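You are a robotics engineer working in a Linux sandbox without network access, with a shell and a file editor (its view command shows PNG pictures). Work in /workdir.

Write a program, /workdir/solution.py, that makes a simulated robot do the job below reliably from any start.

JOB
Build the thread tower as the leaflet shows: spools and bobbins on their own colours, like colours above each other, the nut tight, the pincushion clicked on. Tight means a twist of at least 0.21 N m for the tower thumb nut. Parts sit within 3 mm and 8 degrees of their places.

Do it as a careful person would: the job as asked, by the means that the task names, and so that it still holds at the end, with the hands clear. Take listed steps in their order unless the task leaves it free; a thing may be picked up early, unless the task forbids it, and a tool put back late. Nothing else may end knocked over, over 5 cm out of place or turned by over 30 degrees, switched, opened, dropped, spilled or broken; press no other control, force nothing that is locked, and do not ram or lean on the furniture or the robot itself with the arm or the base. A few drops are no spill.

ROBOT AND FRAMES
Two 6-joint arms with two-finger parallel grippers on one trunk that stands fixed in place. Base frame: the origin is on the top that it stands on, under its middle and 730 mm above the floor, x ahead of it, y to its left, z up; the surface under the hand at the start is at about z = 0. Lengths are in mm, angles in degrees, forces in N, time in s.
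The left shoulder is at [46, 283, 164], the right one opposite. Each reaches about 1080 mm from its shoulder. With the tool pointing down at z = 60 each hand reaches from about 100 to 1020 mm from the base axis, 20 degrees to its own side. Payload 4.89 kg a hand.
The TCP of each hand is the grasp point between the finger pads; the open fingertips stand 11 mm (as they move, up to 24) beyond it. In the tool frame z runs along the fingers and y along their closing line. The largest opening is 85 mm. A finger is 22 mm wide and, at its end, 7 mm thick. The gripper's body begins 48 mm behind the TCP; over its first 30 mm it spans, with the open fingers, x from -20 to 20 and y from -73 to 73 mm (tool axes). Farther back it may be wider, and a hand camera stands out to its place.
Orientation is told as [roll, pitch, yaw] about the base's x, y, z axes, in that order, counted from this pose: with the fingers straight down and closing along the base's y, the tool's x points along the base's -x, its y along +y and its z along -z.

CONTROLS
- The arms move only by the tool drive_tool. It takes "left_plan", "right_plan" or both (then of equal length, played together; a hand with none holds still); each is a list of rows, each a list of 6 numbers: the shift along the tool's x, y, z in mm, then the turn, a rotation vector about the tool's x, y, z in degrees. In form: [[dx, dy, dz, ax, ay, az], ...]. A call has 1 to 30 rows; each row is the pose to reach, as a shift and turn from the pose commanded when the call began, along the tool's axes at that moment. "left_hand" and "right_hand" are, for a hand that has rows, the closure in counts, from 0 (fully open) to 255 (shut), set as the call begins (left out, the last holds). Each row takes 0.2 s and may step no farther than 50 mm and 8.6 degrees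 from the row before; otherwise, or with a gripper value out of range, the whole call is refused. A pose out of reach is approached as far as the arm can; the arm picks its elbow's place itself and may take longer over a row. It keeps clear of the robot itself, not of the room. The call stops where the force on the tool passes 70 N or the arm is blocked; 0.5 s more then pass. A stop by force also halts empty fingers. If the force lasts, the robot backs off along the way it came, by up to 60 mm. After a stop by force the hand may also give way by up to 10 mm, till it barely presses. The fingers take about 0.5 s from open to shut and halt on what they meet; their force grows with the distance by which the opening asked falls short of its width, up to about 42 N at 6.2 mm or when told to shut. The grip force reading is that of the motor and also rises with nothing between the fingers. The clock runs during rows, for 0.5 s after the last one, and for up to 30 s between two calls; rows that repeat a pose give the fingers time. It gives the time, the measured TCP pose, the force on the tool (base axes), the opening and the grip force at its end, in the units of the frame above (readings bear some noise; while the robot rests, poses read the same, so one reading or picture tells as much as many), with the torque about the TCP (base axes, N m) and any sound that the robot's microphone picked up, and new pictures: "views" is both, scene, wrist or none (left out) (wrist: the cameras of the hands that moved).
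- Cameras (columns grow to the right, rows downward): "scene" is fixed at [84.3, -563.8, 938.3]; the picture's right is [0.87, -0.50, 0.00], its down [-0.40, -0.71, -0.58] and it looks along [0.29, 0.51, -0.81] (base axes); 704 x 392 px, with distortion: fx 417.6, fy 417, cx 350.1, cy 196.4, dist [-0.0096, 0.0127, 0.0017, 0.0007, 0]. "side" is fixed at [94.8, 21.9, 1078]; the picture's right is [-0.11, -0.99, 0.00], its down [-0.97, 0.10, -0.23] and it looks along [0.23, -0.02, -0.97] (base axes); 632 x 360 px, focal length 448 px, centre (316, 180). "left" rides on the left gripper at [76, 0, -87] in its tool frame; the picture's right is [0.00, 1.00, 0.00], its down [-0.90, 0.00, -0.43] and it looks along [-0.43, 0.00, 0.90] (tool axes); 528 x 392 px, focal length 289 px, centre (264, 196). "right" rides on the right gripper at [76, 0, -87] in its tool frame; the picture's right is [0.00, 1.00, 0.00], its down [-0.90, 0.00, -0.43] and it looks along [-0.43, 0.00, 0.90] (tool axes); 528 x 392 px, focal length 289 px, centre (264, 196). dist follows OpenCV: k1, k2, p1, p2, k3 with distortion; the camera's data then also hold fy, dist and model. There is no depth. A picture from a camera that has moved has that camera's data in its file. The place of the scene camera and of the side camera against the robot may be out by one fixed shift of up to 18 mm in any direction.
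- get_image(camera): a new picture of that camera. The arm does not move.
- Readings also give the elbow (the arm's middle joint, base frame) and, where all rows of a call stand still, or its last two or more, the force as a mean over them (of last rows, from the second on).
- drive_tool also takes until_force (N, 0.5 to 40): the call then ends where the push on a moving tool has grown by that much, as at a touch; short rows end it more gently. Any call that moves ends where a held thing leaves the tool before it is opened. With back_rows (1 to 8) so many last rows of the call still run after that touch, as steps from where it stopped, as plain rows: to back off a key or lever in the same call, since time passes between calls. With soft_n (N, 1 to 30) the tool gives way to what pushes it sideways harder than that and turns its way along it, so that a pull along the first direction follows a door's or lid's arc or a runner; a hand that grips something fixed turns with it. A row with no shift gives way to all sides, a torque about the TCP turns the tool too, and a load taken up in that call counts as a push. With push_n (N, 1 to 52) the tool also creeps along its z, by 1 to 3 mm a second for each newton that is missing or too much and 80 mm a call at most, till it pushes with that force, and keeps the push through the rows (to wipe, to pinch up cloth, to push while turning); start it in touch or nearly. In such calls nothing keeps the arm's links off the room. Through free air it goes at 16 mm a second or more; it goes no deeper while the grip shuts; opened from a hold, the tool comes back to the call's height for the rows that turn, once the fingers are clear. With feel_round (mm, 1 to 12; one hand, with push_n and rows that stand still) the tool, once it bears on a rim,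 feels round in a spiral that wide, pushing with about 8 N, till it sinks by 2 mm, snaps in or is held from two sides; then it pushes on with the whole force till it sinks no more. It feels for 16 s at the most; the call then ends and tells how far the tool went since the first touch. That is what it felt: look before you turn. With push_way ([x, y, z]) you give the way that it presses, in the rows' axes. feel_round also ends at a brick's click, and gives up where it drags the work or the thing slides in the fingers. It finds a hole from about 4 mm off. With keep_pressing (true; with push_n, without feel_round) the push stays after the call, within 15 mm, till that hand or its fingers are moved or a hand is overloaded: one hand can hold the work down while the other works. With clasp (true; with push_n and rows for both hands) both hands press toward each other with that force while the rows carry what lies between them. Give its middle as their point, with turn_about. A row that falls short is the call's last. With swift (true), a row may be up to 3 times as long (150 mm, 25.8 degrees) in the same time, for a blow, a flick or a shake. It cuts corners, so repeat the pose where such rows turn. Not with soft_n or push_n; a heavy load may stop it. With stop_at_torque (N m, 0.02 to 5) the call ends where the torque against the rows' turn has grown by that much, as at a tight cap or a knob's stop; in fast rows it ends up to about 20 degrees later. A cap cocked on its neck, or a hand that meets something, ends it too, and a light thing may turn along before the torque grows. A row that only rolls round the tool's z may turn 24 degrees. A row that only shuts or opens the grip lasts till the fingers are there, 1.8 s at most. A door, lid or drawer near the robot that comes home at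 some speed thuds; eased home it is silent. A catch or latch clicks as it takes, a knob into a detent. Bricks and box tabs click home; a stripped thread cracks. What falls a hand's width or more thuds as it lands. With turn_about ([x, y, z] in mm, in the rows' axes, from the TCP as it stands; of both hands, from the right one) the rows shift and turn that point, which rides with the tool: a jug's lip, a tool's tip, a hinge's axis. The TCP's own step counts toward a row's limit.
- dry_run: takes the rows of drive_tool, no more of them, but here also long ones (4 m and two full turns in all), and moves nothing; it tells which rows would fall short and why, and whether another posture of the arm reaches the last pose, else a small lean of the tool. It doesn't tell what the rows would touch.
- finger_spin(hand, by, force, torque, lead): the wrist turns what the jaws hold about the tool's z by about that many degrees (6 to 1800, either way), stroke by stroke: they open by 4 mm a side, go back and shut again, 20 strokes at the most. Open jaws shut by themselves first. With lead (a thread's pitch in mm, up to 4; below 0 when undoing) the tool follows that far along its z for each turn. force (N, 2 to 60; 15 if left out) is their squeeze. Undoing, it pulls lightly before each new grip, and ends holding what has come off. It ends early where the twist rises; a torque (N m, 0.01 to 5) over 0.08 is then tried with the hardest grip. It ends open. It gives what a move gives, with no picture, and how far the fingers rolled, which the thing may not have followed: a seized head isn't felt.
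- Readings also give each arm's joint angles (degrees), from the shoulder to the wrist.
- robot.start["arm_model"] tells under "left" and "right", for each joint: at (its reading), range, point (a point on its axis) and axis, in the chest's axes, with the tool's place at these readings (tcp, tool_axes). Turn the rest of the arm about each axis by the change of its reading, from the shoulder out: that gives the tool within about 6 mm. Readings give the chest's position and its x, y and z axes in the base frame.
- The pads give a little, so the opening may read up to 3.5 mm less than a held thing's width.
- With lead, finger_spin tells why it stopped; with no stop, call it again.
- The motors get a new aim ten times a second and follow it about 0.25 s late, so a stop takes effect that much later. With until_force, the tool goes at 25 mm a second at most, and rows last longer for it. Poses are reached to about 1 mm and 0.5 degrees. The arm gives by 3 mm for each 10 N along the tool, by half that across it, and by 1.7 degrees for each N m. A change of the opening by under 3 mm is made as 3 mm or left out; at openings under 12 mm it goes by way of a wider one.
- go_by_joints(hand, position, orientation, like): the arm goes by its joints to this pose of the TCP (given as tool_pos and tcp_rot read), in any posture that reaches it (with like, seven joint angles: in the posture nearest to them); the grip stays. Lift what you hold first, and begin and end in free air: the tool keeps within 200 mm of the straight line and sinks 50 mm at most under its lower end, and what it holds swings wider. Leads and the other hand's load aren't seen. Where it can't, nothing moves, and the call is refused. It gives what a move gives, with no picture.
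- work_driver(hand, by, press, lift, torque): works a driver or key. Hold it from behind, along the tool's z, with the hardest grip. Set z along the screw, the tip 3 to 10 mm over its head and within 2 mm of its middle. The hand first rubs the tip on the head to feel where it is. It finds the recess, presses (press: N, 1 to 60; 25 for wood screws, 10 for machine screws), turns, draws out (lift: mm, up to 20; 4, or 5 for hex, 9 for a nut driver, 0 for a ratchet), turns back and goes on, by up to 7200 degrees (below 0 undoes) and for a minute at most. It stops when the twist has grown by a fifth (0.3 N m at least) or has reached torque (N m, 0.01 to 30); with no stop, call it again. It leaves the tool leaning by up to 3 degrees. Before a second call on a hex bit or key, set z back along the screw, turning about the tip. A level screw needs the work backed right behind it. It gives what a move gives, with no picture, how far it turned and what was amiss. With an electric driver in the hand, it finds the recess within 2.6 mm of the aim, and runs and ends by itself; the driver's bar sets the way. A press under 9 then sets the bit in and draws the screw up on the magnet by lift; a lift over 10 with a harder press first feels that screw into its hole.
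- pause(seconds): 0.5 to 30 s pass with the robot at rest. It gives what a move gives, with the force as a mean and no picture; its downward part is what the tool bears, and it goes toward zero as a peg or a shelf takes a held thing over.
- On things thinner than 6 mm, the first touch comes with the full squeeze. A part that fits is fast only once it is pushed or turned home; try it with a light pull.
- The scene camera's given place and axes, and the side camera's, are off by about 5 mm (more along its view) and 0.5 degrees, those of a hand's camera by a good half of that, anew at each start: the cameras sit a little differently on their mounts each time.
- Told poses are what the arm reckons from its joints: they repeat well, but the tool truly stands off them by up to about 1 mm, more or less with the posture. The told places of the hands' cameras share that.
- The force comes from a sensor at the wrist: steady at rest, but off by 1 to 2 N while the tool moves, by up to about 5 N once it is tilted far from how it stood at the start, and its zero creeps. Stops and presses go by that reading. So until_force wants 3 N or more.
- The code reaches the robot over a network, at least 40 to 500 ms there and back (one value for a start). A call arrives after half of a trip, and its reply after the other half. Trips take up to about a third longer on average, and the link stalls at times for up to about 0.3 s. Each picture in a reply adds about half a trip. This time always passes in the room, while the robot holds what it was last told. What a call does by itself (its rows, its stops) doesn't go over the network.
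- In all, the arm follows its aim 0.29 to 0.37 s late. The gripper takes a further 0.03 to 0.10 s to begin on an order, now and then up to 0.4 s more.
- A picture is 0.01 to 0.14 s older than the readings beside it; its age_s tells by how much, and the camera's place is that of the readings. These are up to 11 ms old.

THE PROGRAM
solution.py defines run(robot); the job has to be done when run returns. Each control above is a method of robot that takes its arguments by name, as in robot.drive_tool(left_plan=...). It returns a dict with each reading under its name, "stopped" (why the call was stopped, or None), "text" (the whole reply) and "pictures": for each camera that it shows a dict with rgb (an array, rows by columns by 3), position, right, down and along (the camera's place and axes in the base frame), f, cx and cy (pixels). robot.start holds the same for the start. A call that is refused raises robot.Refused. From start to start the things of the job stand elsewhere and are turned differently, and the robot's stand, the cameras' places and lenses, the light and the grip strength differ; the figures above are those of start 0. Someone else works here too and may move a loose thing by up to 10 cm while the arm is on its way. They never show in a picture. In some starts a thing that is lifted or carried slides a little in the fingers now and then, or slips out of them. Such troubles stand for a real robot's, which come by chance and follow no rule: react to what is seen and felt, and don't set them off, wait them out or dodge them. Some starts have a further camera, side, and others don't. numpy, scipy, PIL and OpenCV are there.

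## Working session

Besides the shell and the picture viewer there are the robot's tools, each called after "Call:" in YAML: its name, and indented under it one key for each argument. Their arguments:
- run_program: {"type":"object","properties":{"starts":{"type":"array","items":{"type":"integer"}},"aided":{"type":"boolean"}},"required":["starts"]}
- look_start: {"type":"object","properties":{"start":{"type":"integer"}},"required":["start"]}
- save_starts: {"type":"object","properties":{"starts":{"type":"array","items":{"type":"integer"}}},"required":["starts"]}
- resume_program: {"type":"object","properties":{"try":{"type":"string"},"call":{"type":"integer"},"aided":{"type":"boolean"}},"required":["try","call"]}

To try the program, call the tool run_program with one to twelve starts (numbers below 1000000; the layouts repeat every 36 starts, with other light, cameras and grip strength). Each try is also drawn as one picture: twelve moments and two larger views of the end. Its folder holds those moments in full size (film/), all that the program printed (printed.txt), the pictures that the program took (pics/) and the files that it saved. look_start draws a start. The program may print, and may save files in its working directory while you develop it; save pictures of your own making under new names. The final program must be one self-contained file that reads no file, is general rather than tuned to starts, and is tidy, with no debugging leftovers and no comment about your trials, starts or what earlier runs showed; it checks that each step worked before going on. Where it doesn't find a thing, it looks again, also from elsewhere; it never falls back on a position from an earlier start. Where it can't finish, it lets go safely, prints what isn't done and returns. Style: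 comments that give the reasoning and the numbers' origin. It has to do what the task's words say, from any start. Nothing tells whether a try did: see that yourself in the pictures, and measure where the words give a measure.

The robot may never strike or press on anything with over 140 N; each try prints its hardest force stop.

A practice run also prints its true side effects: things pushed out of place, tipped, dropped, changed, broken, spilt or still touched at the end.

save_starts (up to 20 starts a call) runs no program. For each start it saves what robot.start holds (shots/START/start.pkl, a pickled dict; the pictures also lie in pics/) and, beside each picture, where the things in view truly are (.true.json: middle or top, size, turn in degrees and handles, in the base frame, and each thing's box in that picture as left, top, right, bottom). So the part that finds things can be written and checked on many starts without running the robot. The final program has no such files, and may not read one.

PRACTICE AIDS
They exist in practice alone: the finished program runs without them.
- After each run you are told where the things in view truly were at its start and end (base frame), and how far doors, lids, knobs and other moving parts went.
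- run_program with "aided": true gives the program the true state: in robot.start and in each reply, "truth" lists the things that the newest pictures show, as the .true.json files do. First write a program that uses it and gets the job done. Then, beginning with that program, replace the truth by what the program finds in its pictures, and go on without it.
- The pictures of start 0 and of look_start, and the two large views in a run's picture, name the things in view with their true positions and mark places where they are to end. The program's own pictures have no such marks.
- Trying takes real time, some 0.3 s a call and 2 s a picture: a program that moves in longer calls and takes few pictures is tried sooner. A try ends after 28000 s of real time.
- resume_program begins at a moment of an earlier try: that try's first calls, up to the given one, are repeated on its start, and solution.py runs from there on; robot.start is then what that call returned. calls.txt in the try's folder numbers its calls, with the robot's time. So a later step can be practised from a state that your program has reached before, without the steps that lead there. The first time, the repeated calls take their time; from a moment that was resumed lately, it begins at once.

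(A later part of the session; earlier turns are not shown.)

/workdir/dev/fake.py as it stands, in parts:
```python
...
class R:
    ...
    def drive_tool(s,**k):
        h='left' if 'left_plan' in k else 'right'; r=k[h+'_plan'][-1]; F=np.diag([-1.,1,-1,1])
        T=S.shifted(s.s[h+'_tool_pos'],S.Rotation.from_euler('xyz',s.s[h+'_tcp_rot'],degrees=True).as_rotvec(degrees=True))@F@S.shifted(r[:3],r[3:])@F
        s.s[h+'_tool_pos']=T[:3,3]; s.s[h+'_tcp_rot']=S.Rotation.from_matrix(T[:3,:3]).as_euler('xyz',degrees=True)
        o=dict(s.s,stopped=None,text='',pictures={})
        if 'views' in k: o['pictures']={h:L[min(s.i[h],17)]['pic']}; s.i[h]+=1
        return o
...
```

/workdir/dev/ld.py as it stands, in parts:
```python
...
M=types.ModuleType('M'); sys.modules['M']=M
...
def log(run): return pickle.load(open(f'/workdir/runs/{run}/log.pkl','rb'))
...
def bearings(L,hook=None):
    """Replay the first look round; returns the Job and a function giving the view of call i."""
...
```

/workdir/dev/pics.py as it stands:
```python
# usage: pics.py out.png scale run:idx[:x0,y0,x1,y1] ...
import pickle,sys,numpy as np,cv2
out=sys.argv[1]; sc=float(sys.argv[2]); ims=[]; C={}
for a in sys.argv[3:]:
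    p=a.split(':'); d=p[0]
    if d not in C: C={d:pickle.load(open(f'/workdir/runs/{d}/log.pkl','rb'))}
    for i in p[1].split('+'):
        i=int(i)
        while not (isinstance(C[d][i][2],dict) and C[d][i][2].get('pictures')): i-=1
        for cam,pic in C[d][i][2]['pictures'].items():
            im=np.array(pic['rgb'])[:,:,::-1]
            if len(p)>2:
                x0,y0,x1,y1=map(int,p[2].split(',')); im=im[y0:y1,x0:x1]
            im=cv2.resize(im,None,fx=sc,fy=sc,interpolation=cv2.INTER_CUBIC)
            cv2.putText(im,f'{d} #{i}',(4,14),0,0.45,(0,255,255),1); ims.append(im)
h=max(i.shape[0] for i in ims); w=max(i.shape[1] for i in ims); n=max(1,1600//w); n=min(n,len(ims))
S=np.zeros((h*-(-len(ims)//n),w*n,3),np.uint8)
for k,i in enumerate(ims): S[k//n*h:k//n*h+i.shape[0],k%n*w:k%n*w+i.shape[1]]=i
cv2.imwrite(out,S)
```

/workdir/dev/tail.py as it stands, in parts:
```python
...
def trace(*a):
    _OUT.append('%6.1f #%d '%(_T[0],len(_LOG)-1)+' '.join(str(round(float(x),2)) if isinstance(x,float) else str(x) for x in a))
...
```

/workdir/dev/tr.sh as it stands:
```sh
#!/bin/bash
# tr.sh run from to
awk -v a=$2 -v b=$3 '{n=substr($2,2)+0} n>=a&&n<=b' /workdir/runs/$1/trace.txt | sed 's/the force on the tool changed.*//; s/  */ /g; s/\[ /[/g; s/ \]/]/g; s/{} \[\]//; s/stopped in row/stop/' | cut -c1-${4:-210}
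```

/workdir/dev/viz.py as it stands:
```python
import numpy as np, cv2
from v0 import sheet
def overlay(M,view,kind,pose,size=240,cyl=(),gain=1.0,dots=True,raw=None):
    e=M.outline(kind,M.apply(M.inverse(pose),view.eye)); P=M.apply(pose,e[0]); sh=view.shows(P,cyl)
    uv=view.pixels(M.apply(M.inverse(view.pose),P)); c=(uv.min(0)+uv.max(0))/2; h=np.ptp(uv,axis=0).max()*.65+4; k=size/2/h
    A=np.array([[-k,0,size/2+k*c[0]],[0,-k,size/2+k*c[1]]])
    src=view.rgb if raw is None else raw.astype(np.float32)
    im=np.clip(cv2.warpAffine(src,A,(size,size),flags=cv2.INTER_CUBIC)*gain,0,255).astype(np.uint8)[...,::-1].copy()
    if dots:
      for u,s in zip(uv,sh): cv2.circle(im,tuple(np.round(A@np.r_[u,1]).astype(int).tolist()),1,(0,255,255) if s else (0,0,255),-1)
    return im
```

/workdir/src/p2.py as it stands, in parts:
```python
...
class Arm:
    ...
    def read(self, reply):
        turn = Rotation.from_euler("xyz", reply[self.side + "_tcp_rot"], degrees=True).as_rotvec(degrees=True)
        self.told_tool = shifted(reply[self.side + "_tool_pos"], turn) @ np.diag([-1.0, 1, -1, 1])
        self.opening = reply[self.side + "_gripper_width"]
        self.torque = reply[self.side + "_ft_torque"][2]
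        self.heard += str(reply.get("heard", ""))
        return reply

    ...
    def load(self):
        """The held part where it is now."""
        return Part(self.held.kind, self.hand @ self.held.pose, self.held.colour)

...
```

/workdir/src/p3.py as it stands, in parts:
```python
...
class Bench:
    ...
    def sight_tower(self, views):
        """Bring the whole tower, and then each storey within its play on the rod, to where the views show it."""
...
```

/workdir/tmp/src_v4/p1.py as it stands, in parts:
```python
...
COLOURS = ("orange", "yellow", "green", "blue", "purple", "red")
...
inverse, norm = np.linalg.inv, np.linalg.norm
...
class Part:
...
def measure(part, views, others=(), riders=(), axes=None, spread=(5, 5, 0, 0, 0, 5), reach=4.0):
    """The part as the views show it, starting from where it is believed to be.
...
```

View /workdir/tmp/a.png

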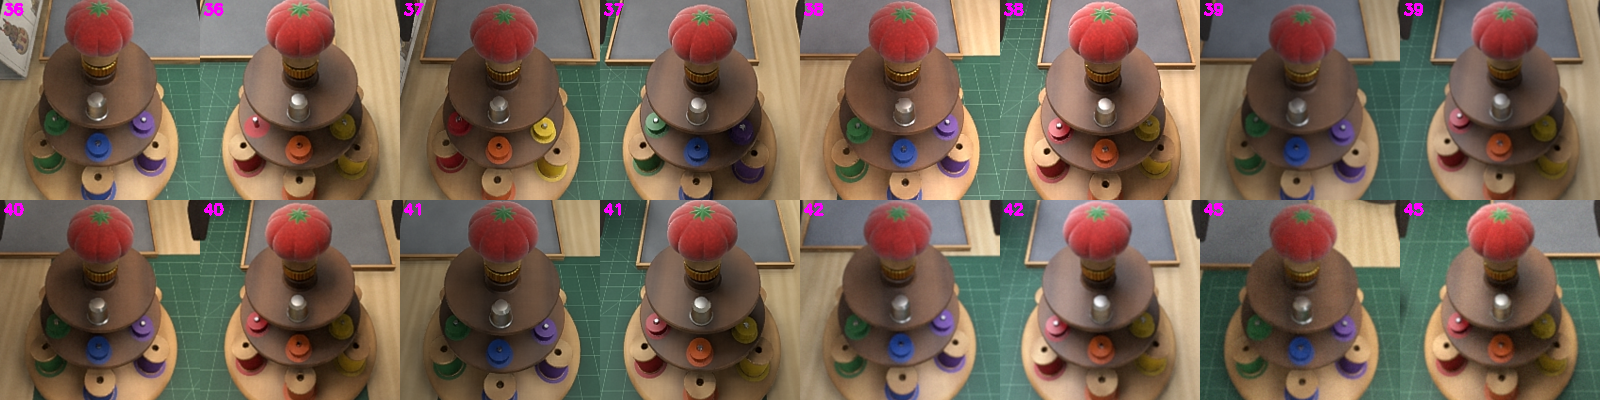

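```bash
cd /workdir && grep -n "bobbin" runs/031_start36/trace.txt | grep -E "seat|grasp" | cut -c1-150; dev/tr.sh 031_start36 282 296
```

```text
251: 296.2 #194 grasp bobbin tier 2.15 [ 411.45 -382.36   33.39  100.    -30.  ] 33.6 98.73 -30 tilt 0
274: 322.0 #210 seat bobbin tier [-0.28  0.1   0.  ] q 0.83 shown 0.88 turn 0.1 
278: 329.7 #215 grasp green bobbin 15.02 [ 484.87  169.69   14.   -170.      0.  ] 20.2 -170.0 0 tilt 0
297: 345.2 #227 seat green bobbin [ 0.08 -0.15  0.  ] q 0.74 shown 0.67 turn 0.0 
301: 352.7 #231 grasp blue bobbin 14.21 [228.02 219.95  25.26   0.    45.  ] 20.2 10.0 45 tilt 0
320: 368.4 #243 seat blue bobbin [ 0.28 -0.3   0.  ] q 0.91 shown 0.67 turn 0.2 
323: 372.6 #246 grasp orange bobbin 8.69 [294.04 225.    21.    55.     0.  ] 20.2 55.0 0 tilt 0
343: 390.9 #259 seat orange bobbin [-0.23  0.28  0.  ] q 0.84 shown 0.67 turn 0.0 
347: 397.6 #263 grasp red bobbin 8.61 [360.16 238.28  21.    55.     0.  ] 20.2 55.0 0 tilt 0
367: 415.6 #276 seat red bobbin [1.21 0.17 0.  ] q 0.84 shown 0.67 turn 0.2 
371: 421.7 #280 grasp purple bobbin 8.7 [305.93 294.22  21.     5.     0.  ] 20.2 5.0 0 tilt 0
390: 438.7 #292 seat purple bobbin [ 0.74 -0.46  0.  ] q 0.86 shown 0.67 turn 0.2 
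393: 443.6 #295 grasp yellow bobbin 12.58 [236.99 325.4   24.04   5.    20.  ] 20.2 0.0 20 tilt 0
413: 462.7 #308 seat yellow bobbin [-0.19  0.35  0.  ] q 0.86 shown 0.67 turn 0.5 
 425.1 #282 drive l [305.94 293.93 21. 5. 0.] 9 miss [-0.17 0.08 -0.4] F [0.8, 0.3, 0.7] w 34.0 {'until_force': 8} []
 426.4 #283 drive l [305.99 293.96 21.12 5.06 -0.] 1 miss [-0.02 0.06 -0.28] F [0.6, 0.3, 0.7] w 20.4 {'left_hand': 255} []
 428.0 #285 drive l [306. 293.98 137.4 4.95 -0.] 4 miss [0.17 0.26 0.1] F [0.9, 0.3, -0.2] w 20.4 
 431.1 #286 drive l [351.81 -19.34 137.4 5. 0.] 11 miss [-0.18 -0.16 1.1] F [0.6, 0.8, 0.7] w 20.4 
 431.9 #287 drive l [351.87 -19.37 137.07 5.03 0.] 1 miss [-0.11 -0.32 0.67] F [0.5, 0.8, 0.1] w 20.4 {'views': 'wrist'} []
 431.9 #287 hold purple bobbin [-0.41 0.15 0.] [0. 0. -0.] q 0.81 shown 0.80 
 431.9 #287 hold purple bobbin [1.31 0.22 -1.98] [0. -1.96 -0.] q 0.76 shown 0.82 
 431.9 #287 tower [-0.12 0.11 0.34] 0.05 q 0.77 shown 0.36 
 431.9 #287 storey base [0. 0. 0.] 0.01 q 0.76 shown 0.37 
 431.9 #287 storey bobbin tier [0. 0. 0.] 0.14 q 0.80 shown 0.42 
 433.0 #288 drive l [352.03 -19.48 129.4 5. -0.] 1 miss [0.25 -0.28 0.4] F [0.7, 0.7, 0.5] w 20.4 
 435.1 #289 drive l [351.96 -19.56 105.4 5.03 0.] 6 miss [0. -0.52 -2.4] F [0.8, 0.6, 0.9] w 20.4 {'until_force': 4} ['stop 6 (left hand): 
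 435.1 #289 thread -0.6
 436.6 #290 drive l [352. -20.04 107.8 5.1 0.] 1 miss [0.09 0.07 0.1] F [0.6, 0.3, 0.3] w 34.4 {'left_hand': 153} ['heard: thud']
 437.9 #291 drive l [351.95 -20.04 149.15 5.1 0.05] 3 miss [-0.15 1.15 0.15] F [0.8, 0.3, -0.1] w 34.4 
 438.7 #292 drive l [351.97 -19.67 149.1 5.1 0.03] 1 miss [0.01 0.7 0.3] F [0.8, 0.3, -0.2] w 34.4 {'views': 'wrist'} []
 438.7 #292 seat purple bobbin [0.74 -0.46 0.] q 0.86 shown 0.67 turn 0.2 
 442.4 #294 drive l [236.99 325.4 134.74 5. 20.] 13 miss [-0.5 0.13 0.37] F [1.3, -0.4, -0.5] w 34.4 {'left_hand': 154} []
 443.6 #295 drive l [236.99 325.4 65.74 5. 20.] 3 miss [-0.85 0.19 0.13] F [1.7, 0.1, 0.0] w 34.0 
 443.6 #295 grasp yellow bobbin 12.58 [236.99 325.4 24.04 5. 20.] 20.2 0.0 20 tilt 0
 444.5 #296 drive l [237.21 325.48 65.61 5. 19.97] 1 miss [-0.43 0.14 -0.06] F [1.8, 0.0, 0.3] w 34.0 {'views': 'wrist'} []
 444.5 #296 hover yellow bobbin True [0.06 -0.65 0.] 0.0 q 0.92 shown 1.00
```

```bash
cd /workdir && python3 dev/pics.py tmp/a.png 2 031_start36:276+287+292:130,130,395,392; dev/tr.sh 031_start36 270 276 170; grep -n "" runs/031_start36/calls.txt | sed -n 284,294p | cut -c1-200; python3 - <<'EOF'
import pickle
L=pickle.load(open('/workdir/runs/031_start36/log.pkl','rb'))
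for i in (273,289): print(L[i][2]['stopped'])
EOF
```

```text
 408.2 #270 drive l [350.83 -69.34 137.9 55. -0.1] 2 miss [-0.88 -0.59 0.5] F [0.5, -0.1, 0.6] w 20.0 
 409.1 #271 drive l [351.12 -69.23 137.75 55.12 -0.07] 1 miss [-0.64 -0.28 0.15] F [0.6, 0.0, 0.4] w 20.0 {'views': 'wrist'} []
 409.1 #271 hold red bobbin [0.18 0.23 0.] [-0. -0. 0.] q 0.89 shown 0.78 
 409.1 #271 hold red bobbin [1.24 0.28 -1.28] [-0. -0.59 -0.] q 0.93 shown 0.78 
 409.1 #271 tower [0.15 0.05 0.01] -0.21 q 0.82 shown 0.36 
 409.1 #271 storey base [0. 0. 0.] 0.01 q 0.81 shown 0.37 
 409.1 #271 storey bobbin tier [0. 0. 0.] -0.01 q 0.86 shown 0.44 
 410.1 #272 drive l [350.97 -69.4 129.9 55. -0.1] 1 miss [0.02 -0.44 0.4] F [1.2, 0.7, 0.3] w 20.0 
 412.2 #273 drive l [351.07 -69.47 105.9 54.97 -0.1] 6 miss [0.11 -0.87 -1.7] F [1.0, 0.2, 1.1] w 20.0 {'until_force': 4} ['stop 6 (left hand): 
 412.2 #273 thread -1.3
 413.4 #274 drive l [351.72 -70.06 107.6 54.9 -0.1] 1 miss [0. -0. 0.1] F [0.9, 0.1, 0.1] w 34.0 {'left_hand': 154} []
 414.7 #275 drive l [351.72 -70.06 148.42 54.9 -0.1] 3 miss [-0.05 0.28 -0.08] F [0.7, 0.3, -0.5] w 34.0 
 415.6 #276 drive l [351.65 -70. 148.45 54.9 -0.1] 1 miss [0.07 -0.01 -0.35] F [1.0, 0.2, -0.1] w 34.0 {'views': 'wrist'} []
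 415.6 #276 seat red bobbin [1.21 0.17 0.] q 0.84 shown 0.67 turn 0.2 
284:284 426.5 s dry_run
285:285 428.0 s drive_tool
286:286 431.1 s drive_tool
287:287 431.9 s drive_tool
288:288 433.0 s drive_tool
289:289 435.1 s drive_tool
290:290 436.6 s drive_tool
291:291 437.9 s drive_tool
292:292 438.7 s drive_tool
293:293 439.1 s dry_run
294:294 442.4 s drive_tool
stopped in row 6 (left hand): the force on the tool changed by as much as was asked; the commanded pose now lies on the row's line, as far along as the tool got
stopped in row 6 (left hand): the force on the tool changed by as much as was asked; the commanded pose now lies on the row's line, as far along as the tool got
```

View /workdir/tmp/a.png

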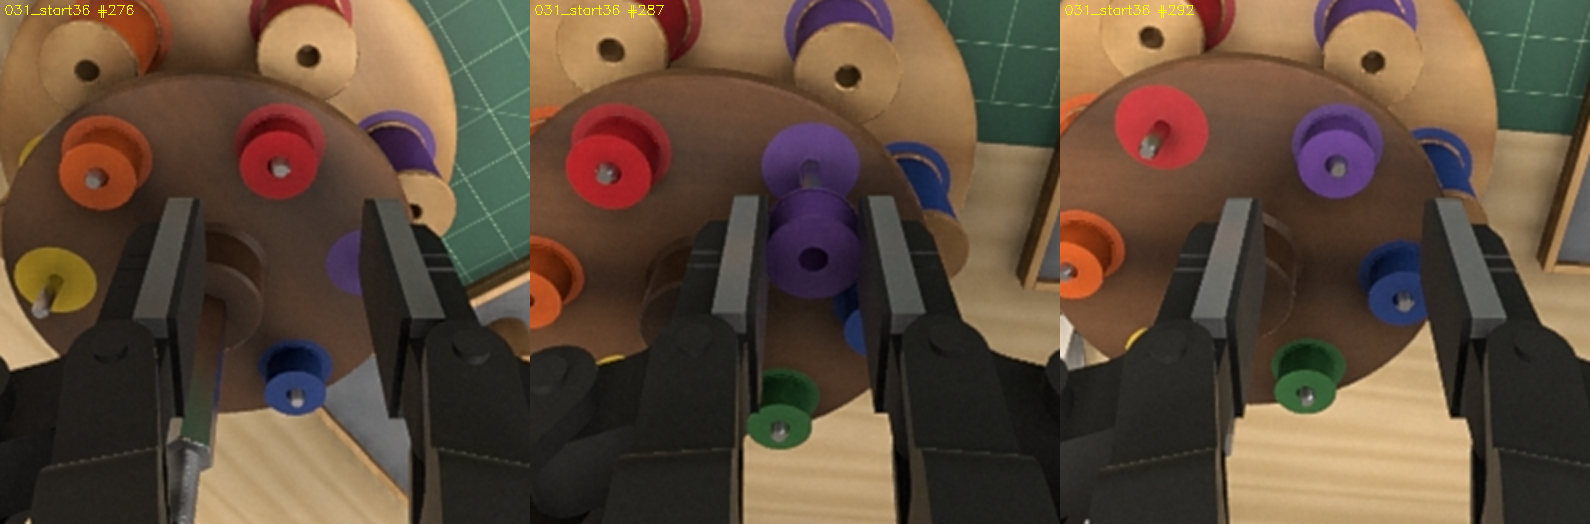

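```bash
cd /workdir && cp solution.py tmp/sol_dev.py && cat > solution.py <<'EOF'
import numpy as np
def show(r,tag):
    print(tag,r.get('time'),r.get('heard'),[ (np.round(t['centre'],1).tolist(),t['tilt']) for t in r.get('truth') or [] if 'bobbin' in t['name'] and t['centre'][1]<100])
def run(robot):
    show(robot.start,'start')
    for i in range(2): show(robot.get_image(camera='left'),'img')
    show(robot.drive_tool(left_plan=[[0,0,0,0,0,0]],left_hand=153,views='wrist'),'open')
EOF
```

```text
(no output)
```

Call:
resume_program:
  try: "031_start36"
  call: 289
  aided: true

```text
start 36: the program ran to its end; ended at 437 s after 3 calls; force stops 0; side effects: none; picture: runs/032_start36/film.png
truly, at the start (base frame, mm): thread tower base middle [320.0, -40.0, 93.0], turned -90.0 degrees; wooden spool middle [432.0, 312.0, 30.0], turned 177.0 degrees; matching bobbin middle [361.0, 239.0, 13.0], turned 133.0 degrees; wooden spool middle [358.0, 326.0, 30.0], turned -90.0 degrees; matching bobbin middle [295.0, 226.0, 13.0], turned -179.0 degrees; wooden spool middle [400.0, 186.0, 30.0], turned -31.0 degrees; matching bobbin middle [238.0, 326.0, 13.0], turned -90.0 degrees; wooden spool middle [261.0, 177.0, 30.0], turned -101.0 degrees; matching bobbin middle [486.0, 170.0, 6.0], turned -153.0 degrees; wooden spool middle [422.0, 260.0, 30.0], turned -90.0 degrees; matching bobbin middle [229.0, 221.0, 13.0], turned -171.0 degrees; wooden spool middle [489.0, 251.0, 23.0], turned -58.0 degrees; matching bobbin middle [307.0, 295.0, 13.0], turned -56.0 degrees; long column middle [395.0, 132.0, 39.0], turned -3.0 degrees; short column middle [342.0, 132.0, 21.0], turned -90.0 degrees; bobbin tier middle [412.0, -382.0, 20.0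], turned -90.0 degrees
truly, at the end (base frame, mm): thread tower base middle [395.0, -44.0, 93.0], turned -91.0 degrees; wooden spool middle [334.0, -78.0, 45.0], turned -178.0 degrees; matching bobbin middle [412.0, -215.0, 13.0], turned 19.0 degrees; wooden spool middle [394.0, -114.0, 45.0], turned -90.0 degrees; matching bobbin middle [395.0, -95.0, 100.0], turned -178.0 degrees; wooden spool middle [455.0, -80.0, 45.0], turned -31.0 degrees; matching bobbin middle [238.0, 326.0, 13.0], turned -90.0 degrees; wooden spool middle [456.0, -10.0, 45.0], turned -101.0 degrees; matching bobbin middle [439.0, -21.0, 100.0], turned -154.0 degrees; wooden spool middle [397.0, 25.0, 45.0], turned -91.0 degrees; matching bobbin middle [397.0, 5.0, 100.0], turned -161.0 degrees; wooden spool middle [336.0, -9.0, 45.0], turned -58.0 degrees; matching bobbin middle [353.0, -19.0, 100.0], turned -57.0 degrees; long column middle [395.0, -44.0, 54.0], turned 0.0 degrees; short column middle [342.0, 132.0, 21.0], turned -90.0 degrees; bobbin tier middle [396.0, -45.0, 99.0], turned -91.0 degrees
start 435.1 None [([352.0, -68.0, 99.0], 2), ([394.0, -94.0, 101.0], 2), ([439.0, -20.0, 101.0], 2), ([397.0, 6.0, 100.0], 2), ([353.0, -19.0, 99.0], 0), ([395.0, -44.0, 99.0], 2)]
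img None None [([358.0, -72.0, 99.0], 5), ([395.0, -95.0, 106.0], 1), ([439.0, -20.0, 102.0], 3), ([396.0, 5.0, 101.0], 3), ([353.0, -19.0, 99.0], 1), ([395.0, -44.0, 99.0], 2)]
img None None [([374.0, -95.0, 106.0], 38), ([395.0, -95.0, 101.0], 1), ([439.0, -21.0, 101.0], 1), ([397.0, 6.0, 100.0], 1), ([353.0, -19.0, 99.0], 1), ([395.0, -44.0, 99.0], 1)]
open 436.5 thud [([412.0, -215.0, 13.0], 0), ([395.0, -95.0, 100.0], 0), ([439.0, -21.0, 100.0], 0), ([397.0, 5.0, 100.0], 0), ([353.0, -19.0, 100.0], 0), ([396.0, -45.0, 99.0], 0)]
```

```bash
cd /workdir && cat > solution.py <<'EOF'
import numpy as np
def state(r):
    return {i:(np.array(t['centre']),t['yaw'],t['tilt']) for i,t in enumerate(r.get('truth') or []) if t['name']=='matching bobbin' and t['centre'][2]>80}
def key(c): return (round((np.degrees(np.arctan2(c[1]+44,c[0]-395))-30)/60))%6
def run(robot):
    r=robot.get_image(camera='left'); last={key(c):y for c,y,t in state(r).values()}
    z=robot.start['left_tool_pos'][2]; seat=z-21
    def go(to,**k):
        nonlocal z
        n=max(1,int(np.ceil(abs(to-z)/4)))
        r=robot.drive_tool(left_plan=[[0,0,(z-to)*(i+1)/n,0,0,0] for i in range(n)],**k); z=r['left_tool_pos'][2]
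        return r
    for mode,depth,n in (('above',1.0,25),('press',-3,40)):
        out=[]
        for i in range(n):
            a=go(seat+depth,until_force=4); b=robot.pause(seconds=0.5); r=go(seat+8,views='wrist')
            now={key(c):y for c,y,t in state(r).values()}
            d=max(abs((now[k]-last[k]+180)%360-180) for k in now if k in last); last=now
            out.append('%d%s'%(d,'' if not (a.get('heard') or b.get('heard') or r.get('heard')) else '!'))
        print(mode,len(now),' '.join(out))
EOF
```

```text
(no output)
```

Call:
resume_program:
  try: "031_start36"
  call: 288
  aided: true

```text
start 36: the program ran to its end; ended at 675 s after 196 calls; force stops 0; side effects: tt bobbin purple is still touched; picture: runs/033_start36/film.png
truly, at the start (base frame, mm): thread tower base middle [320.0, -40.0, 93.0], turned -90.0 degrees; wooden spool middle [432.0, 312.0, 30.0], turned 177.0 degrees; matching bobbin middle [361.0, 239.0, 13.0], turned 133.0 degrees; wooden spool middle [358.0, 326.0, 30.0], turned -90.0 degrees; matching bobbin middle [295.0, 226.0, 13.0], turned -179.0 degrees; wooden spool middle [400.0, 186.0, 30.0], turned -31.0 degrees; matching bobbin middle [238.0, 326.0, 13.0], turned -90.0 degrees; wooden spool middle [261.0, 177.0, 30.0], turned -101.0 degrees; matching bobbin middle [486.0, 170.0, 6.0], turned -153.0 degrees; wooden spool middle [422.0, 260.0, 30.0], turned -90.0 degrees; matching bobbin middle [229.0, 221.0, 13.0], turned -171.0 degrees; wooden spool middle [489.0, 251.0, 23.0], turned -58.0 degrees; matching bobbin middle [307.0, 295.0, 13.0], turned -56.0 degrees; long column middle [395.0, 132.0, 39.0], turned -3.0 degrees; short column middle [342.0, 132.0, 21.0], turned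 -90.0 degrees; bobbin tier middle [412.0, -382.0, 20.0], turned -90.0 degrees
truly, at the end (base frame, mm): thread tower base middle [395.0, -44.0, 93.0], turned -91.0 degrees; wooden spool middle [334.0, -78.0, 45.0], turned -178.0 degrees; matching bobbin middle [353.0, -69.0, 100.0], turned 134.0 degrees; wooden spool middle [394.0, -114.0, 45.0], turned -90.0 degrees; matching bobbin middle [396.0, -95.0, 100.0], turned -179.0 degrees; wooden spool middle [455.0, -80.0, 45.0], turned -31.0 degrees; matching bobbin middle [238.0, 326.0, 13.0], turned -90.0 degrees; wooden spool middle [456.0, -10.0, 45.0], turned -101.0 degrees; matching bobbin middle [440.0, -20.0, 100.0], turned -154.0 degrees; wooden spool middle [397.0, 25.0, 45.0], turned -91.0 degrees; matching bobbin middle [397.0, 5.0, 100.0], turned -161.0 degrees; wooden spool middle [336.0, -9.0, 45.0], turned -58.0 degrees; matching bobbin middle [353.0, -18.0, 107.0], turned -58.0 degrees; long column middle [396.0, -44.0, 54.0], turned 0.0 degrees; short column middle [342.0, 132.0, 21.0], turned -90.0 degrees; bobbin tier middle [396.0, -45.0, 99.0], turned -91.0 degrees
above 5 0 0 0 0 0 0 1 0 0 0 0 0 0 0 0 0 0 0 0 0 0 0 0 0 0
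press 5 2 0 0 0 0 0 1 0 0 1 0 1 1 1 1 1 0 1 1 0 0 1 0 1 0 1 1 1 1 1 1 0 0 1 0 1 0 0 0 0
```

```bash
cd /workdir && cp tmp/sol_dev.py solution.py && cat > dev/th.py <<'EOF'
import sys,glob,re,collections
R=collections.defaultdict(list)
for d in sorted(sum([glob.glob(f'/workdir/runs/{a}*') for a in sys.argv[1:]],[])):
    cur=None
    for l in open(d+'/trace.txt'):
        w=l.split()
        if len(w)<3: continue
        if w[2]=='grasp':
            n=re.search(r'grasp (\D+) ',l).group(1); n=n.split()[-1] if n.split()[-1] in('spool','bobbin') else n; cur=[]; R[n].append(cur)
        if w[2]=='thread': cur.append('%.0f'%float(w[3]))
        if w[2] in('pushed','felt'): cur.append(w[2][0]+'%.0f'%float(re.findall(r'-?[\d.]+(?:e-?\d+)?',l)[-1]))
for k,v in R.items(): print(k,'|',' '.join(','.join(c) for c in v if c))
EOF
python3 dev/th.py 030 031
```

```text
spool | 2 -0 0 0 -0 -0 -0 -0 -0 -0 -0 -0 -0 -0 -0 -0 -0 -0 0 -0 -0 0 -0 0 0 -0 0 -0 0 -0 -0 -0 0 -0 -0 -0 -0 -0 -0 -0 -0 -0 0 -0 0 -0 -0 -0 -0 -0 -0 -0 -0 31,p25,2 -0 -0 -0 -0 -0 0 -0 -0 -0 -0 -0 -0 -0 -0 -0 -0 -0 -0
long column | 78,p74,69,p65,61,p56,54,p49,43,p38,35,p28,23,p17,0 0 69,p61,49,p43,36,p30,-0 0 81,p73,70,p63,59,p53,51,p46,44,p34,33,p27,23,p13,-0 24,p14,12,p2 0 59,p48,37,p31,17,p10,9,p0 105,p102,f24,-0 108,p100,97,p91,88,p80,76,p70,67,p61,57,p50,47,p39,37,p30,26,p20,17,p10,8,p2 52,p39,0 51,p38,-0
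bobbin tier | 67,p61,49,p43,14,p11,0 57,p45,0 67,p59,58,p52,47,p40,36,p30,10,p4 -0 -0 68,p63,60,p60,f-0 67,p62,60,p56,52,p49,47,p43,40,p36,33,p29,26,p22,20,p16,14,p10,7,p3 68,p63,45,p40,38,p33,26,p21,-0 50,p47,44,p40,32,p28,22,p17,10,p5,3,p-0 70,p63,63,p62,f54,-0 68,p64,55,p51,38,p34,32,p27,24,p18,13,p9,0 68,p62,-0
bobbin | -2 -0 -1 -0 -0 -1 -1 -1 -1 -1 -1 -0 -1 -1 -2 -1 -1 -1 -0 -1 -0 -1 0 -0 -1 -1 -1 -1 -1 -1 -1 -0 -0 -1 -0 -0 -0 -1 -1 -1 -1 -1 -0 -1 -1 -1 -1 -1 12,p1 -1 -0 -1 -1 -1 -1 -0 -0 -1 -0 -0 -1 -1 -0 -1 -1 -1 -0 -1 -0 -1 -1 -1
short column | 0 0 -0 -0 -0 -0 -0 42,p40,f-1 42,p40,f-2 0 -0 29,p20,0
thimble tier | -0 0 14,p6,5,p2 -0 1 8,p0 0 8,p6,f-0 14,p3 -0 6,p0 15,p8,1
thumb nut | 0 0 0 0 -0 -0 18,p8,0 1 0 0 1 1
thimble | 0 0 1 1 0 0 0 9,p0 0 0 1 0 0 0 0 9,p5,2 0 0 0 0 0 0 10,p9,f0 1
pincushion | 1 1 1 1 1 1 1 7,p1 7,p1 1 1 7,p1
```

```bash
cd /workdir && cat > dev/t9.py <<'EOF'
from ld import *
import glob,re
res={}
for d in sorted(glob.glob('/workdir/runs/03[01]*')):
    run=d.split('/')[-1]; L=log(run); J,V=bearings(L)
    T=open(d+'/trace.txt').read().split('\n')
    seat={re.search(r'seat (\D+) \[',l).group(1):int(l.split()[1][1:]) for l in T if ' seat ' in l}
    J.loose=[]; J.active=J.arms[0]
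    def add(step,peg=None):
        p=M.Part(step.kind,J.seat(step,peg),peg if step.kind.count==6 else None); return p
    S=M.STEPS
    J.tower+= [add(S[0],k) for k in range(6)]+[add(S[1])]; J.tower.append(add(S[2]))
    P=[i for i,x in enumerate(L) if isinstance(x[2],dict) and x[2].get('pictures')]
    def test(tag,views,on):
        for k in range(6):
            p=add(S[3],k); hid=[q for q in J.tower if not(q.kind is M.BOBBIN and q.colour==k)]
            a=M.measure(p,views,hid,spread=(1,1,0,0,0,0)); b=M.measure(p,views,hid,spread=(.3,.3,0,0,0,0),reach=2.0)
            if a.shown>0.6: res.setdefault((tag,on(k)),[]).append((a.quality,M.norm(a.place-p.place),b.quality,M.norm(b.place-p.place)))
    for n,i in sorted(seat.items(),key=lambda x:x[1]):
        if 'bobbin' in n:
            v=[V(i)]
            if J.sight_tower(v): test('open',v,lambda k: seat[M.COLOURS[k]+' bobbin']<=i and not(run=='031_start36' and k==5 and i>289))
    J.tower+=[add(S[3],k) for k in range(6)]+[add(S[4]),add(S[5])]
    v=[V(i) for i in P[-6:-2]]
    ok=J.sight_tower(v) and J.sight_tower(v)
    if ok: test('end',v,lambda k: not(run=='031_start36' and k==5))
    else: print(run,'no sight')
for k,v in res.items():
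    v=np.array(v); print(k,len(v)); print(np.percentile(v,[0,2,10,50,90,98,100],axis=0).T)
EOF
python3 dev/t9.py
```

```text
MORE ['spool', 'long column', 'short column', 'bobbin', 'thimble']
MORE ['spool', 'long column', 'short column', 'bobbin', 'thimble']
('open', False) 137
[[-0.    0.06  0.18  0.38  0.61  0.68  0.7 ]
 [ 0.1   0.16  0.33  1.46  2.6   2.73  2.8 ]
 [-0.07  0.01  0.07  0.22  0.41  0.45  0.54]
 [ 0.01  0.01  0.02  0.07  0.23  0.31  0.4 ]]
('open', True) 183
[[0.57 0.65 0.71 0.8  0.87 0.92 0.95]
 [0.02 0.1  0.21 0.55 0.94 1.17 1.46]
 [0.55 0.63 0.69 0.79 0.87 0.92 0.95]
 [0.02 0.06 0.16 0.41 0.7  0.79 0.88]]
('end', True) 71
[[0.52 0.55 0.6  0.71 0.79 0.82 0.84]
 [0.05 0.1  0.19 0.46 0.83 0.99 1.25]
 [0.53 0.54 0.6  0.71 0.78 0.8  0.82]
 [0.04 0.06 0.14 0.27 0.43 0.52 0.63]]
('end', False) 1
[[0.43 0.43 0.43 0.43 0.43 0.43 0.43]
 [2.99 2.99 2.99 2.99 2.99 2.99 2.99]
 [0.16 0.16 0.16 0.16 0.16 0.16 0.16]
 [0.09 0.09 0.09 0.09 0.09 0.09 0.09]]
```

```bash
cd /workdir && python3 - <<'EOF'
import pickle
L=pickle.load(open('/workdir/runs/031_start36/log.pkl','rb'))
for i,(n,k,o) in enumerate(L):
    if n=='finger_spin': print(i,k,{a:b for a,b in o.items() if not a.startswith(('left','right','chest','text'))})
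print([i for i,(n,k,o) in enumerate(L) if 'stop_at_torque' in k])
EOF
dev/tr.sh 031_start36 392 400 170
```

```text
364 {'hand': 'right', 'by': 1800, 'lead': 1.25, 'torque': 0.3} {'stopped': None, 'time': 609.0, 'fingers rolled': 1110.0, 'strokes': 7, 'pictures': {}}
365 {'hand': 'right', 'by': 870.0, 'lead': 1.25, 'torque': 0.3} {'stopped': None, 'time': 668.5, 'fingers rolled': 870.0, 'strokes': 6, 'pictures': {}}
[368, 372, 376, 380]
 731.3 #392 drive l [303.4 121.33 21.94 -89.91 0.] 1 miss [-0.11 -0.1 0.14] F [0.8, 1.7, 0.6] w 17.2 {'left_hand': 255} []
 733.3 #394 drive l [303.38 121.3 187.8 -90. 0.] 6 miss [0.32 0.23 0.1] F [1.2, 1.6, 0.0] w 17.2 
 735.2 #395 drive l [395.89 -6.17 187.8 -90. 0.] 6 miss [-0.31 -0.09 -0.4] F [1.2, 1.9, 0.4] w 17.2 
 736.1 #396 drive l [395.89 -6.17 187.3 -90. 0.] 1 miss [0.09 0.01 0.3] F [1.3, 1.8, 0.4] w 17.2 
 737.0 #397 drive l [395.9 -6.14 187.21 -89.91 0.] 1 miss [0.06 0.11 0.11] F [1.4, 1.6, 0.1] w 17.2 {'views': 'wrist'} []
 737.0 #397 hold thimble [-0.05 -0.33 0.] [0. 0. 0.] q 0.66 shown 0.86 
 737.0 #397 hold thimble [1.5 -0.25 -1.31] [0. -1.77 -0.] q 0.71 shown 0.91 
 737.0 #397 tower [0.23 -0.39 -0.17] -0.05 q 0.76 shown 0.27 
 737.0 #397 storey base [0. 0. 0.] 0.02 q 0.76 shown 0.34 
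 737.0 #397 storey bobbin tier [0. 0. 0.] 0.1 q 0.74 shown 0.24 
 737.0 #397 storey thimble tier [0. 0. 0.] -0.59 q 0.72 shown 0.36 
 738.1 #398 drive l [396.89 -6.63 179.3 -90. 0.] 1 miss [0.35 0.51 -0.3] F [0.9, 2.2, 0.5] w 17.2 
 740.2 #399 drive l [397.05 -6.52 158.3 -89.91 0.] 6 miss [0.04 -0.14 -3.5] F [1.2, 2.2, 1.2] w 17.2 {'until_force': 4} ['stop 6 (left hand): 
 740.2 #399 thread 0.5
 741.2 #400 drive l [396.91 -6.48 161.8 -89.7 -0.] 1 miss [-0. 0. 0.1] F [1.2, 1.8, 0.5] w 30.8 {'left_hand': 163} []
```

```bash
cd /workdir && cat > solution.py <<'EOF'
import numpy as np
def show(r,tag):
    print(tag,r.get('time'),r['right_tool_pos'],r['right_tcp_rot'],r['right_gripper_width'],r['right_contact_force'],r['right_ft_torque'],{a:b for a,b in r.items() if not a.startswith(('left','right','chest','text','pictures','truth','arm_model','time'))},[(t['name'],np.round(t['centre'],1).tolist(),t['yaw']) for t in r.get('truth') or [] if 'nut' in t['name'] or 'base' in t['name']])
def run(robot):
    show(robot.start,'start')
    show(robot.drive_tool(right_plan=[[0,0,-0.007*i,0,0,-2*i] for i in range(1,31)],views='wrist'),'slow')
    for i in range(4):
        r=robot.finger_spin(hand='right',by=-1800,lead=-1.25,torque=0.3); show(r,'spin')
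        if r['right_gripper_width']<32: break
    show(robot.drive_tool(right_plan=[[0,0,-4*i,0,0,0] for i in range(1,10)],right_hand=255,until_force=3,views='wrist'),'up')
EOF
```

```text
(no output)
```

Call:
resume_program:
  try: "031_start36"
  call: 381
  aided: true

```text
start 36: the program ran to its end; ended at 903 s after 5 calls; force stops 0; side effects: tt nut is still touched; picture: runs/034_start36/film.png
truly, at the start (base frame, mm): thread tower base middle [320.0, -40.0, 93.0], turned -90.0 degrees; wooden spool middle [432.0, 312.0, 30.0], turned 177.0 degrees; matching bobbin middle [361.0, 239.0, 13.0], turned 133.0 degrees; wooden spool middle [358.0, 326.0, 30.0], turned -90.0 degrees; matching bobbin middle [295.0, 226.0, 13.0], turned -179.0 degrees; wooden spool middle [400.0, 186.0, 30.0], turned -31.0 degrees; matching bobbin middle [238.0, 326.0, 13.0], turned -90.0 degrees; wooden spool middle [261.0, 177.0, 30.0], turned -101.0 degrees; matching bobbin middle [486.0, 170.0, 6.0], turned -153.0 degrees; wooden spool middle [422.0, 260.0, 30.0], turned -90.0 degrees; matching bobbin middle [229.0, 221.0, 13.0], turned -171.0 degrees; wooden spool middle [489.0, 251.0, 23.0], turned -58.0 degrees; matching bobbin middle [307.0, 295.0, 13.0], turned -56.0 degrees; long column middle [395.0, 132.0, 39.0], turned -3.0 degrees; short column middle [342.0, 132.0, 21.0], turned -90.0 degrees; bobbin tier middle [412.0, -382.0, 20.0], turned -90.0 degrees
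truly, at the end (base frame, mm): thread tower base middle [395.0, -45.0, 93.0], turned -91.0 degrees; wooden spool middle [334.0, -78.0, 45.0], turned -178.0 degrees; matching bobbin middle [412.0, -215.0, 13.0], turned 19.0 degrees; wooden spool middle [394.0, -115.0, 45.0], turned -91.0 degrees; matching bobbin middle [394.0, -95.0, 100.0], turned -178.0 degrees; wooden spool middle [455.0, -81.0, 45.0], turned -31.0 degrees; matching bobbin middle [437.0, -71.0, 100.0], turned -96.0 degrees; wooden spool middle [456.0, -11.0, 45.0], turned -101.0 degrees; matching bobbin middle [438.0, -21.0, 100.0], turned -154.0 degrees; wooden spool middle [397.0, 25.0, 45.0], turned -91.0 degrees; matching bobbin middle [396.0, 5.0, 100.0], turned -161.0 degrees; wooden spool middle [336.0, -9.0, 45.0], turned -58.0 degrees; matching bobbin middle [352.0, -19.0, 100.0], turned -58.0 degrees; short column middle [395.0, -45.0, 126.0], turned -94.0 degrees; bobbin tier middle [395.0, -45.0, 99.0], turned -91.0 degrees; thimble tier middle [395.0, -45.0, 150.0], turned -91.0 degrees
start 714.8 [394.7, -44.8, 188.1] [0.2, 0.1, 13.6] 29.1 [1.1, -0.7, -0.2] [0.04, 0.15, 0.36] {'stopped': None} [('thread tower base', [395.0, -45.0, 93.0], -91.0)]
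slow 721.5 [395.1, -45.1, 188.2] [0.2, 0.1, 72.9] 28.8 [1.0, 0.0, -0.1] [-0.02, 0.11, -0.01] {'stopped': None} [('thread tower base', [395.0, -45.0, 93.0], -91.0)]
spin 785.0 [394.9, -44.9, 191.0] [-0.5, 0.2, -177.5] 44.4 [1.4, 0.2, -0.5] [-0.04, 0.2, -0.01] {'stopped': None, 'fingers rolled': -830.0, 'strokes': 6} [('thread tower base', [395.0, -45.0, 93.0], -91.0)]
spin 857.0 [395.0, -44.9, 194.4] [0.3, -0.3, -177.3] 44.4 [1.1, 0.1, 0.8] [-0.03, 0.18, 0.0] {'stopped': None, 'fingers rolled': -900.0, 'strokes': 6} [('thread tower base', [395.0, -45.0, 93.0], -91.0)]
spin 900.7 [395.4, -45.0, 200.3] [0.3, -0.1, -177.3] 28.8 [0.1, 0.0, -0.8] [0.0, 0.03, -0.04] {'stopped': 'it has come off its thread and is still held', 'fingers rolled': -540.0, 'strokes': 4} [('thread tower base', [395.0, -45.0, 93.0], -91.0)]
up 903.2 [395.2, -45.0, 236.7] [0.3, -0.1, -177.3] 28.8 [1.3, -0.2, -0.9] [0.01, 0.19, -0.02] {'stopped': None} [('thread tower base', [395.0, -45.0, 93.0], -91.0)]
```

```bash
cd /workdir && diff -q src/p1.py tmp/src_v4/p1.py; diff src/p3.py tmp/src_v4/p3.py | head -40; dev/build.sh; ls runs | tail -3
```

```text
328,329c328
< NUT_TIGHT = 0.27   # N m: the 0.21 asked for, and the 0.06 by which the reading wavers
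< NUT_TWIST = 0.3    # N m at which a stroke stops
---
> NUT_TWIST = 0.3    # N m: the 0.21 asked for, and a margin; the reading wavers by 0.06
653,658c652,655
<         if abs(arm.opening - NUT.width) < 3:
<             stopped = arm.drive(along([start, start + stroke], 1, 2.001), stop_at_torque=NUT_TWIST)["stopped"]
<             if stopped:  # after a stop the arm swings back a little: bear against the nut again
<                 arm.move(arm.pose + stroke / 20)
<         taken = arm.torque > NUT_TIGHT
<         trace("twist", arm.torque)  # dev
---
>         taken = abs(arm.opening - NUT.width) < 3 and "torque grew" in str(
>             arm.drive(along([start, start + stroke], 1, 2.001), stop_at_torque=NUT_TWIST)["stopped"])
>         if taken:  # after a stop the arm swings back a little, and the nut with it
>             arm.move(arm.pose + stroke / 20)
1674 solution.py
032_start36
033_start36
034_start36
```

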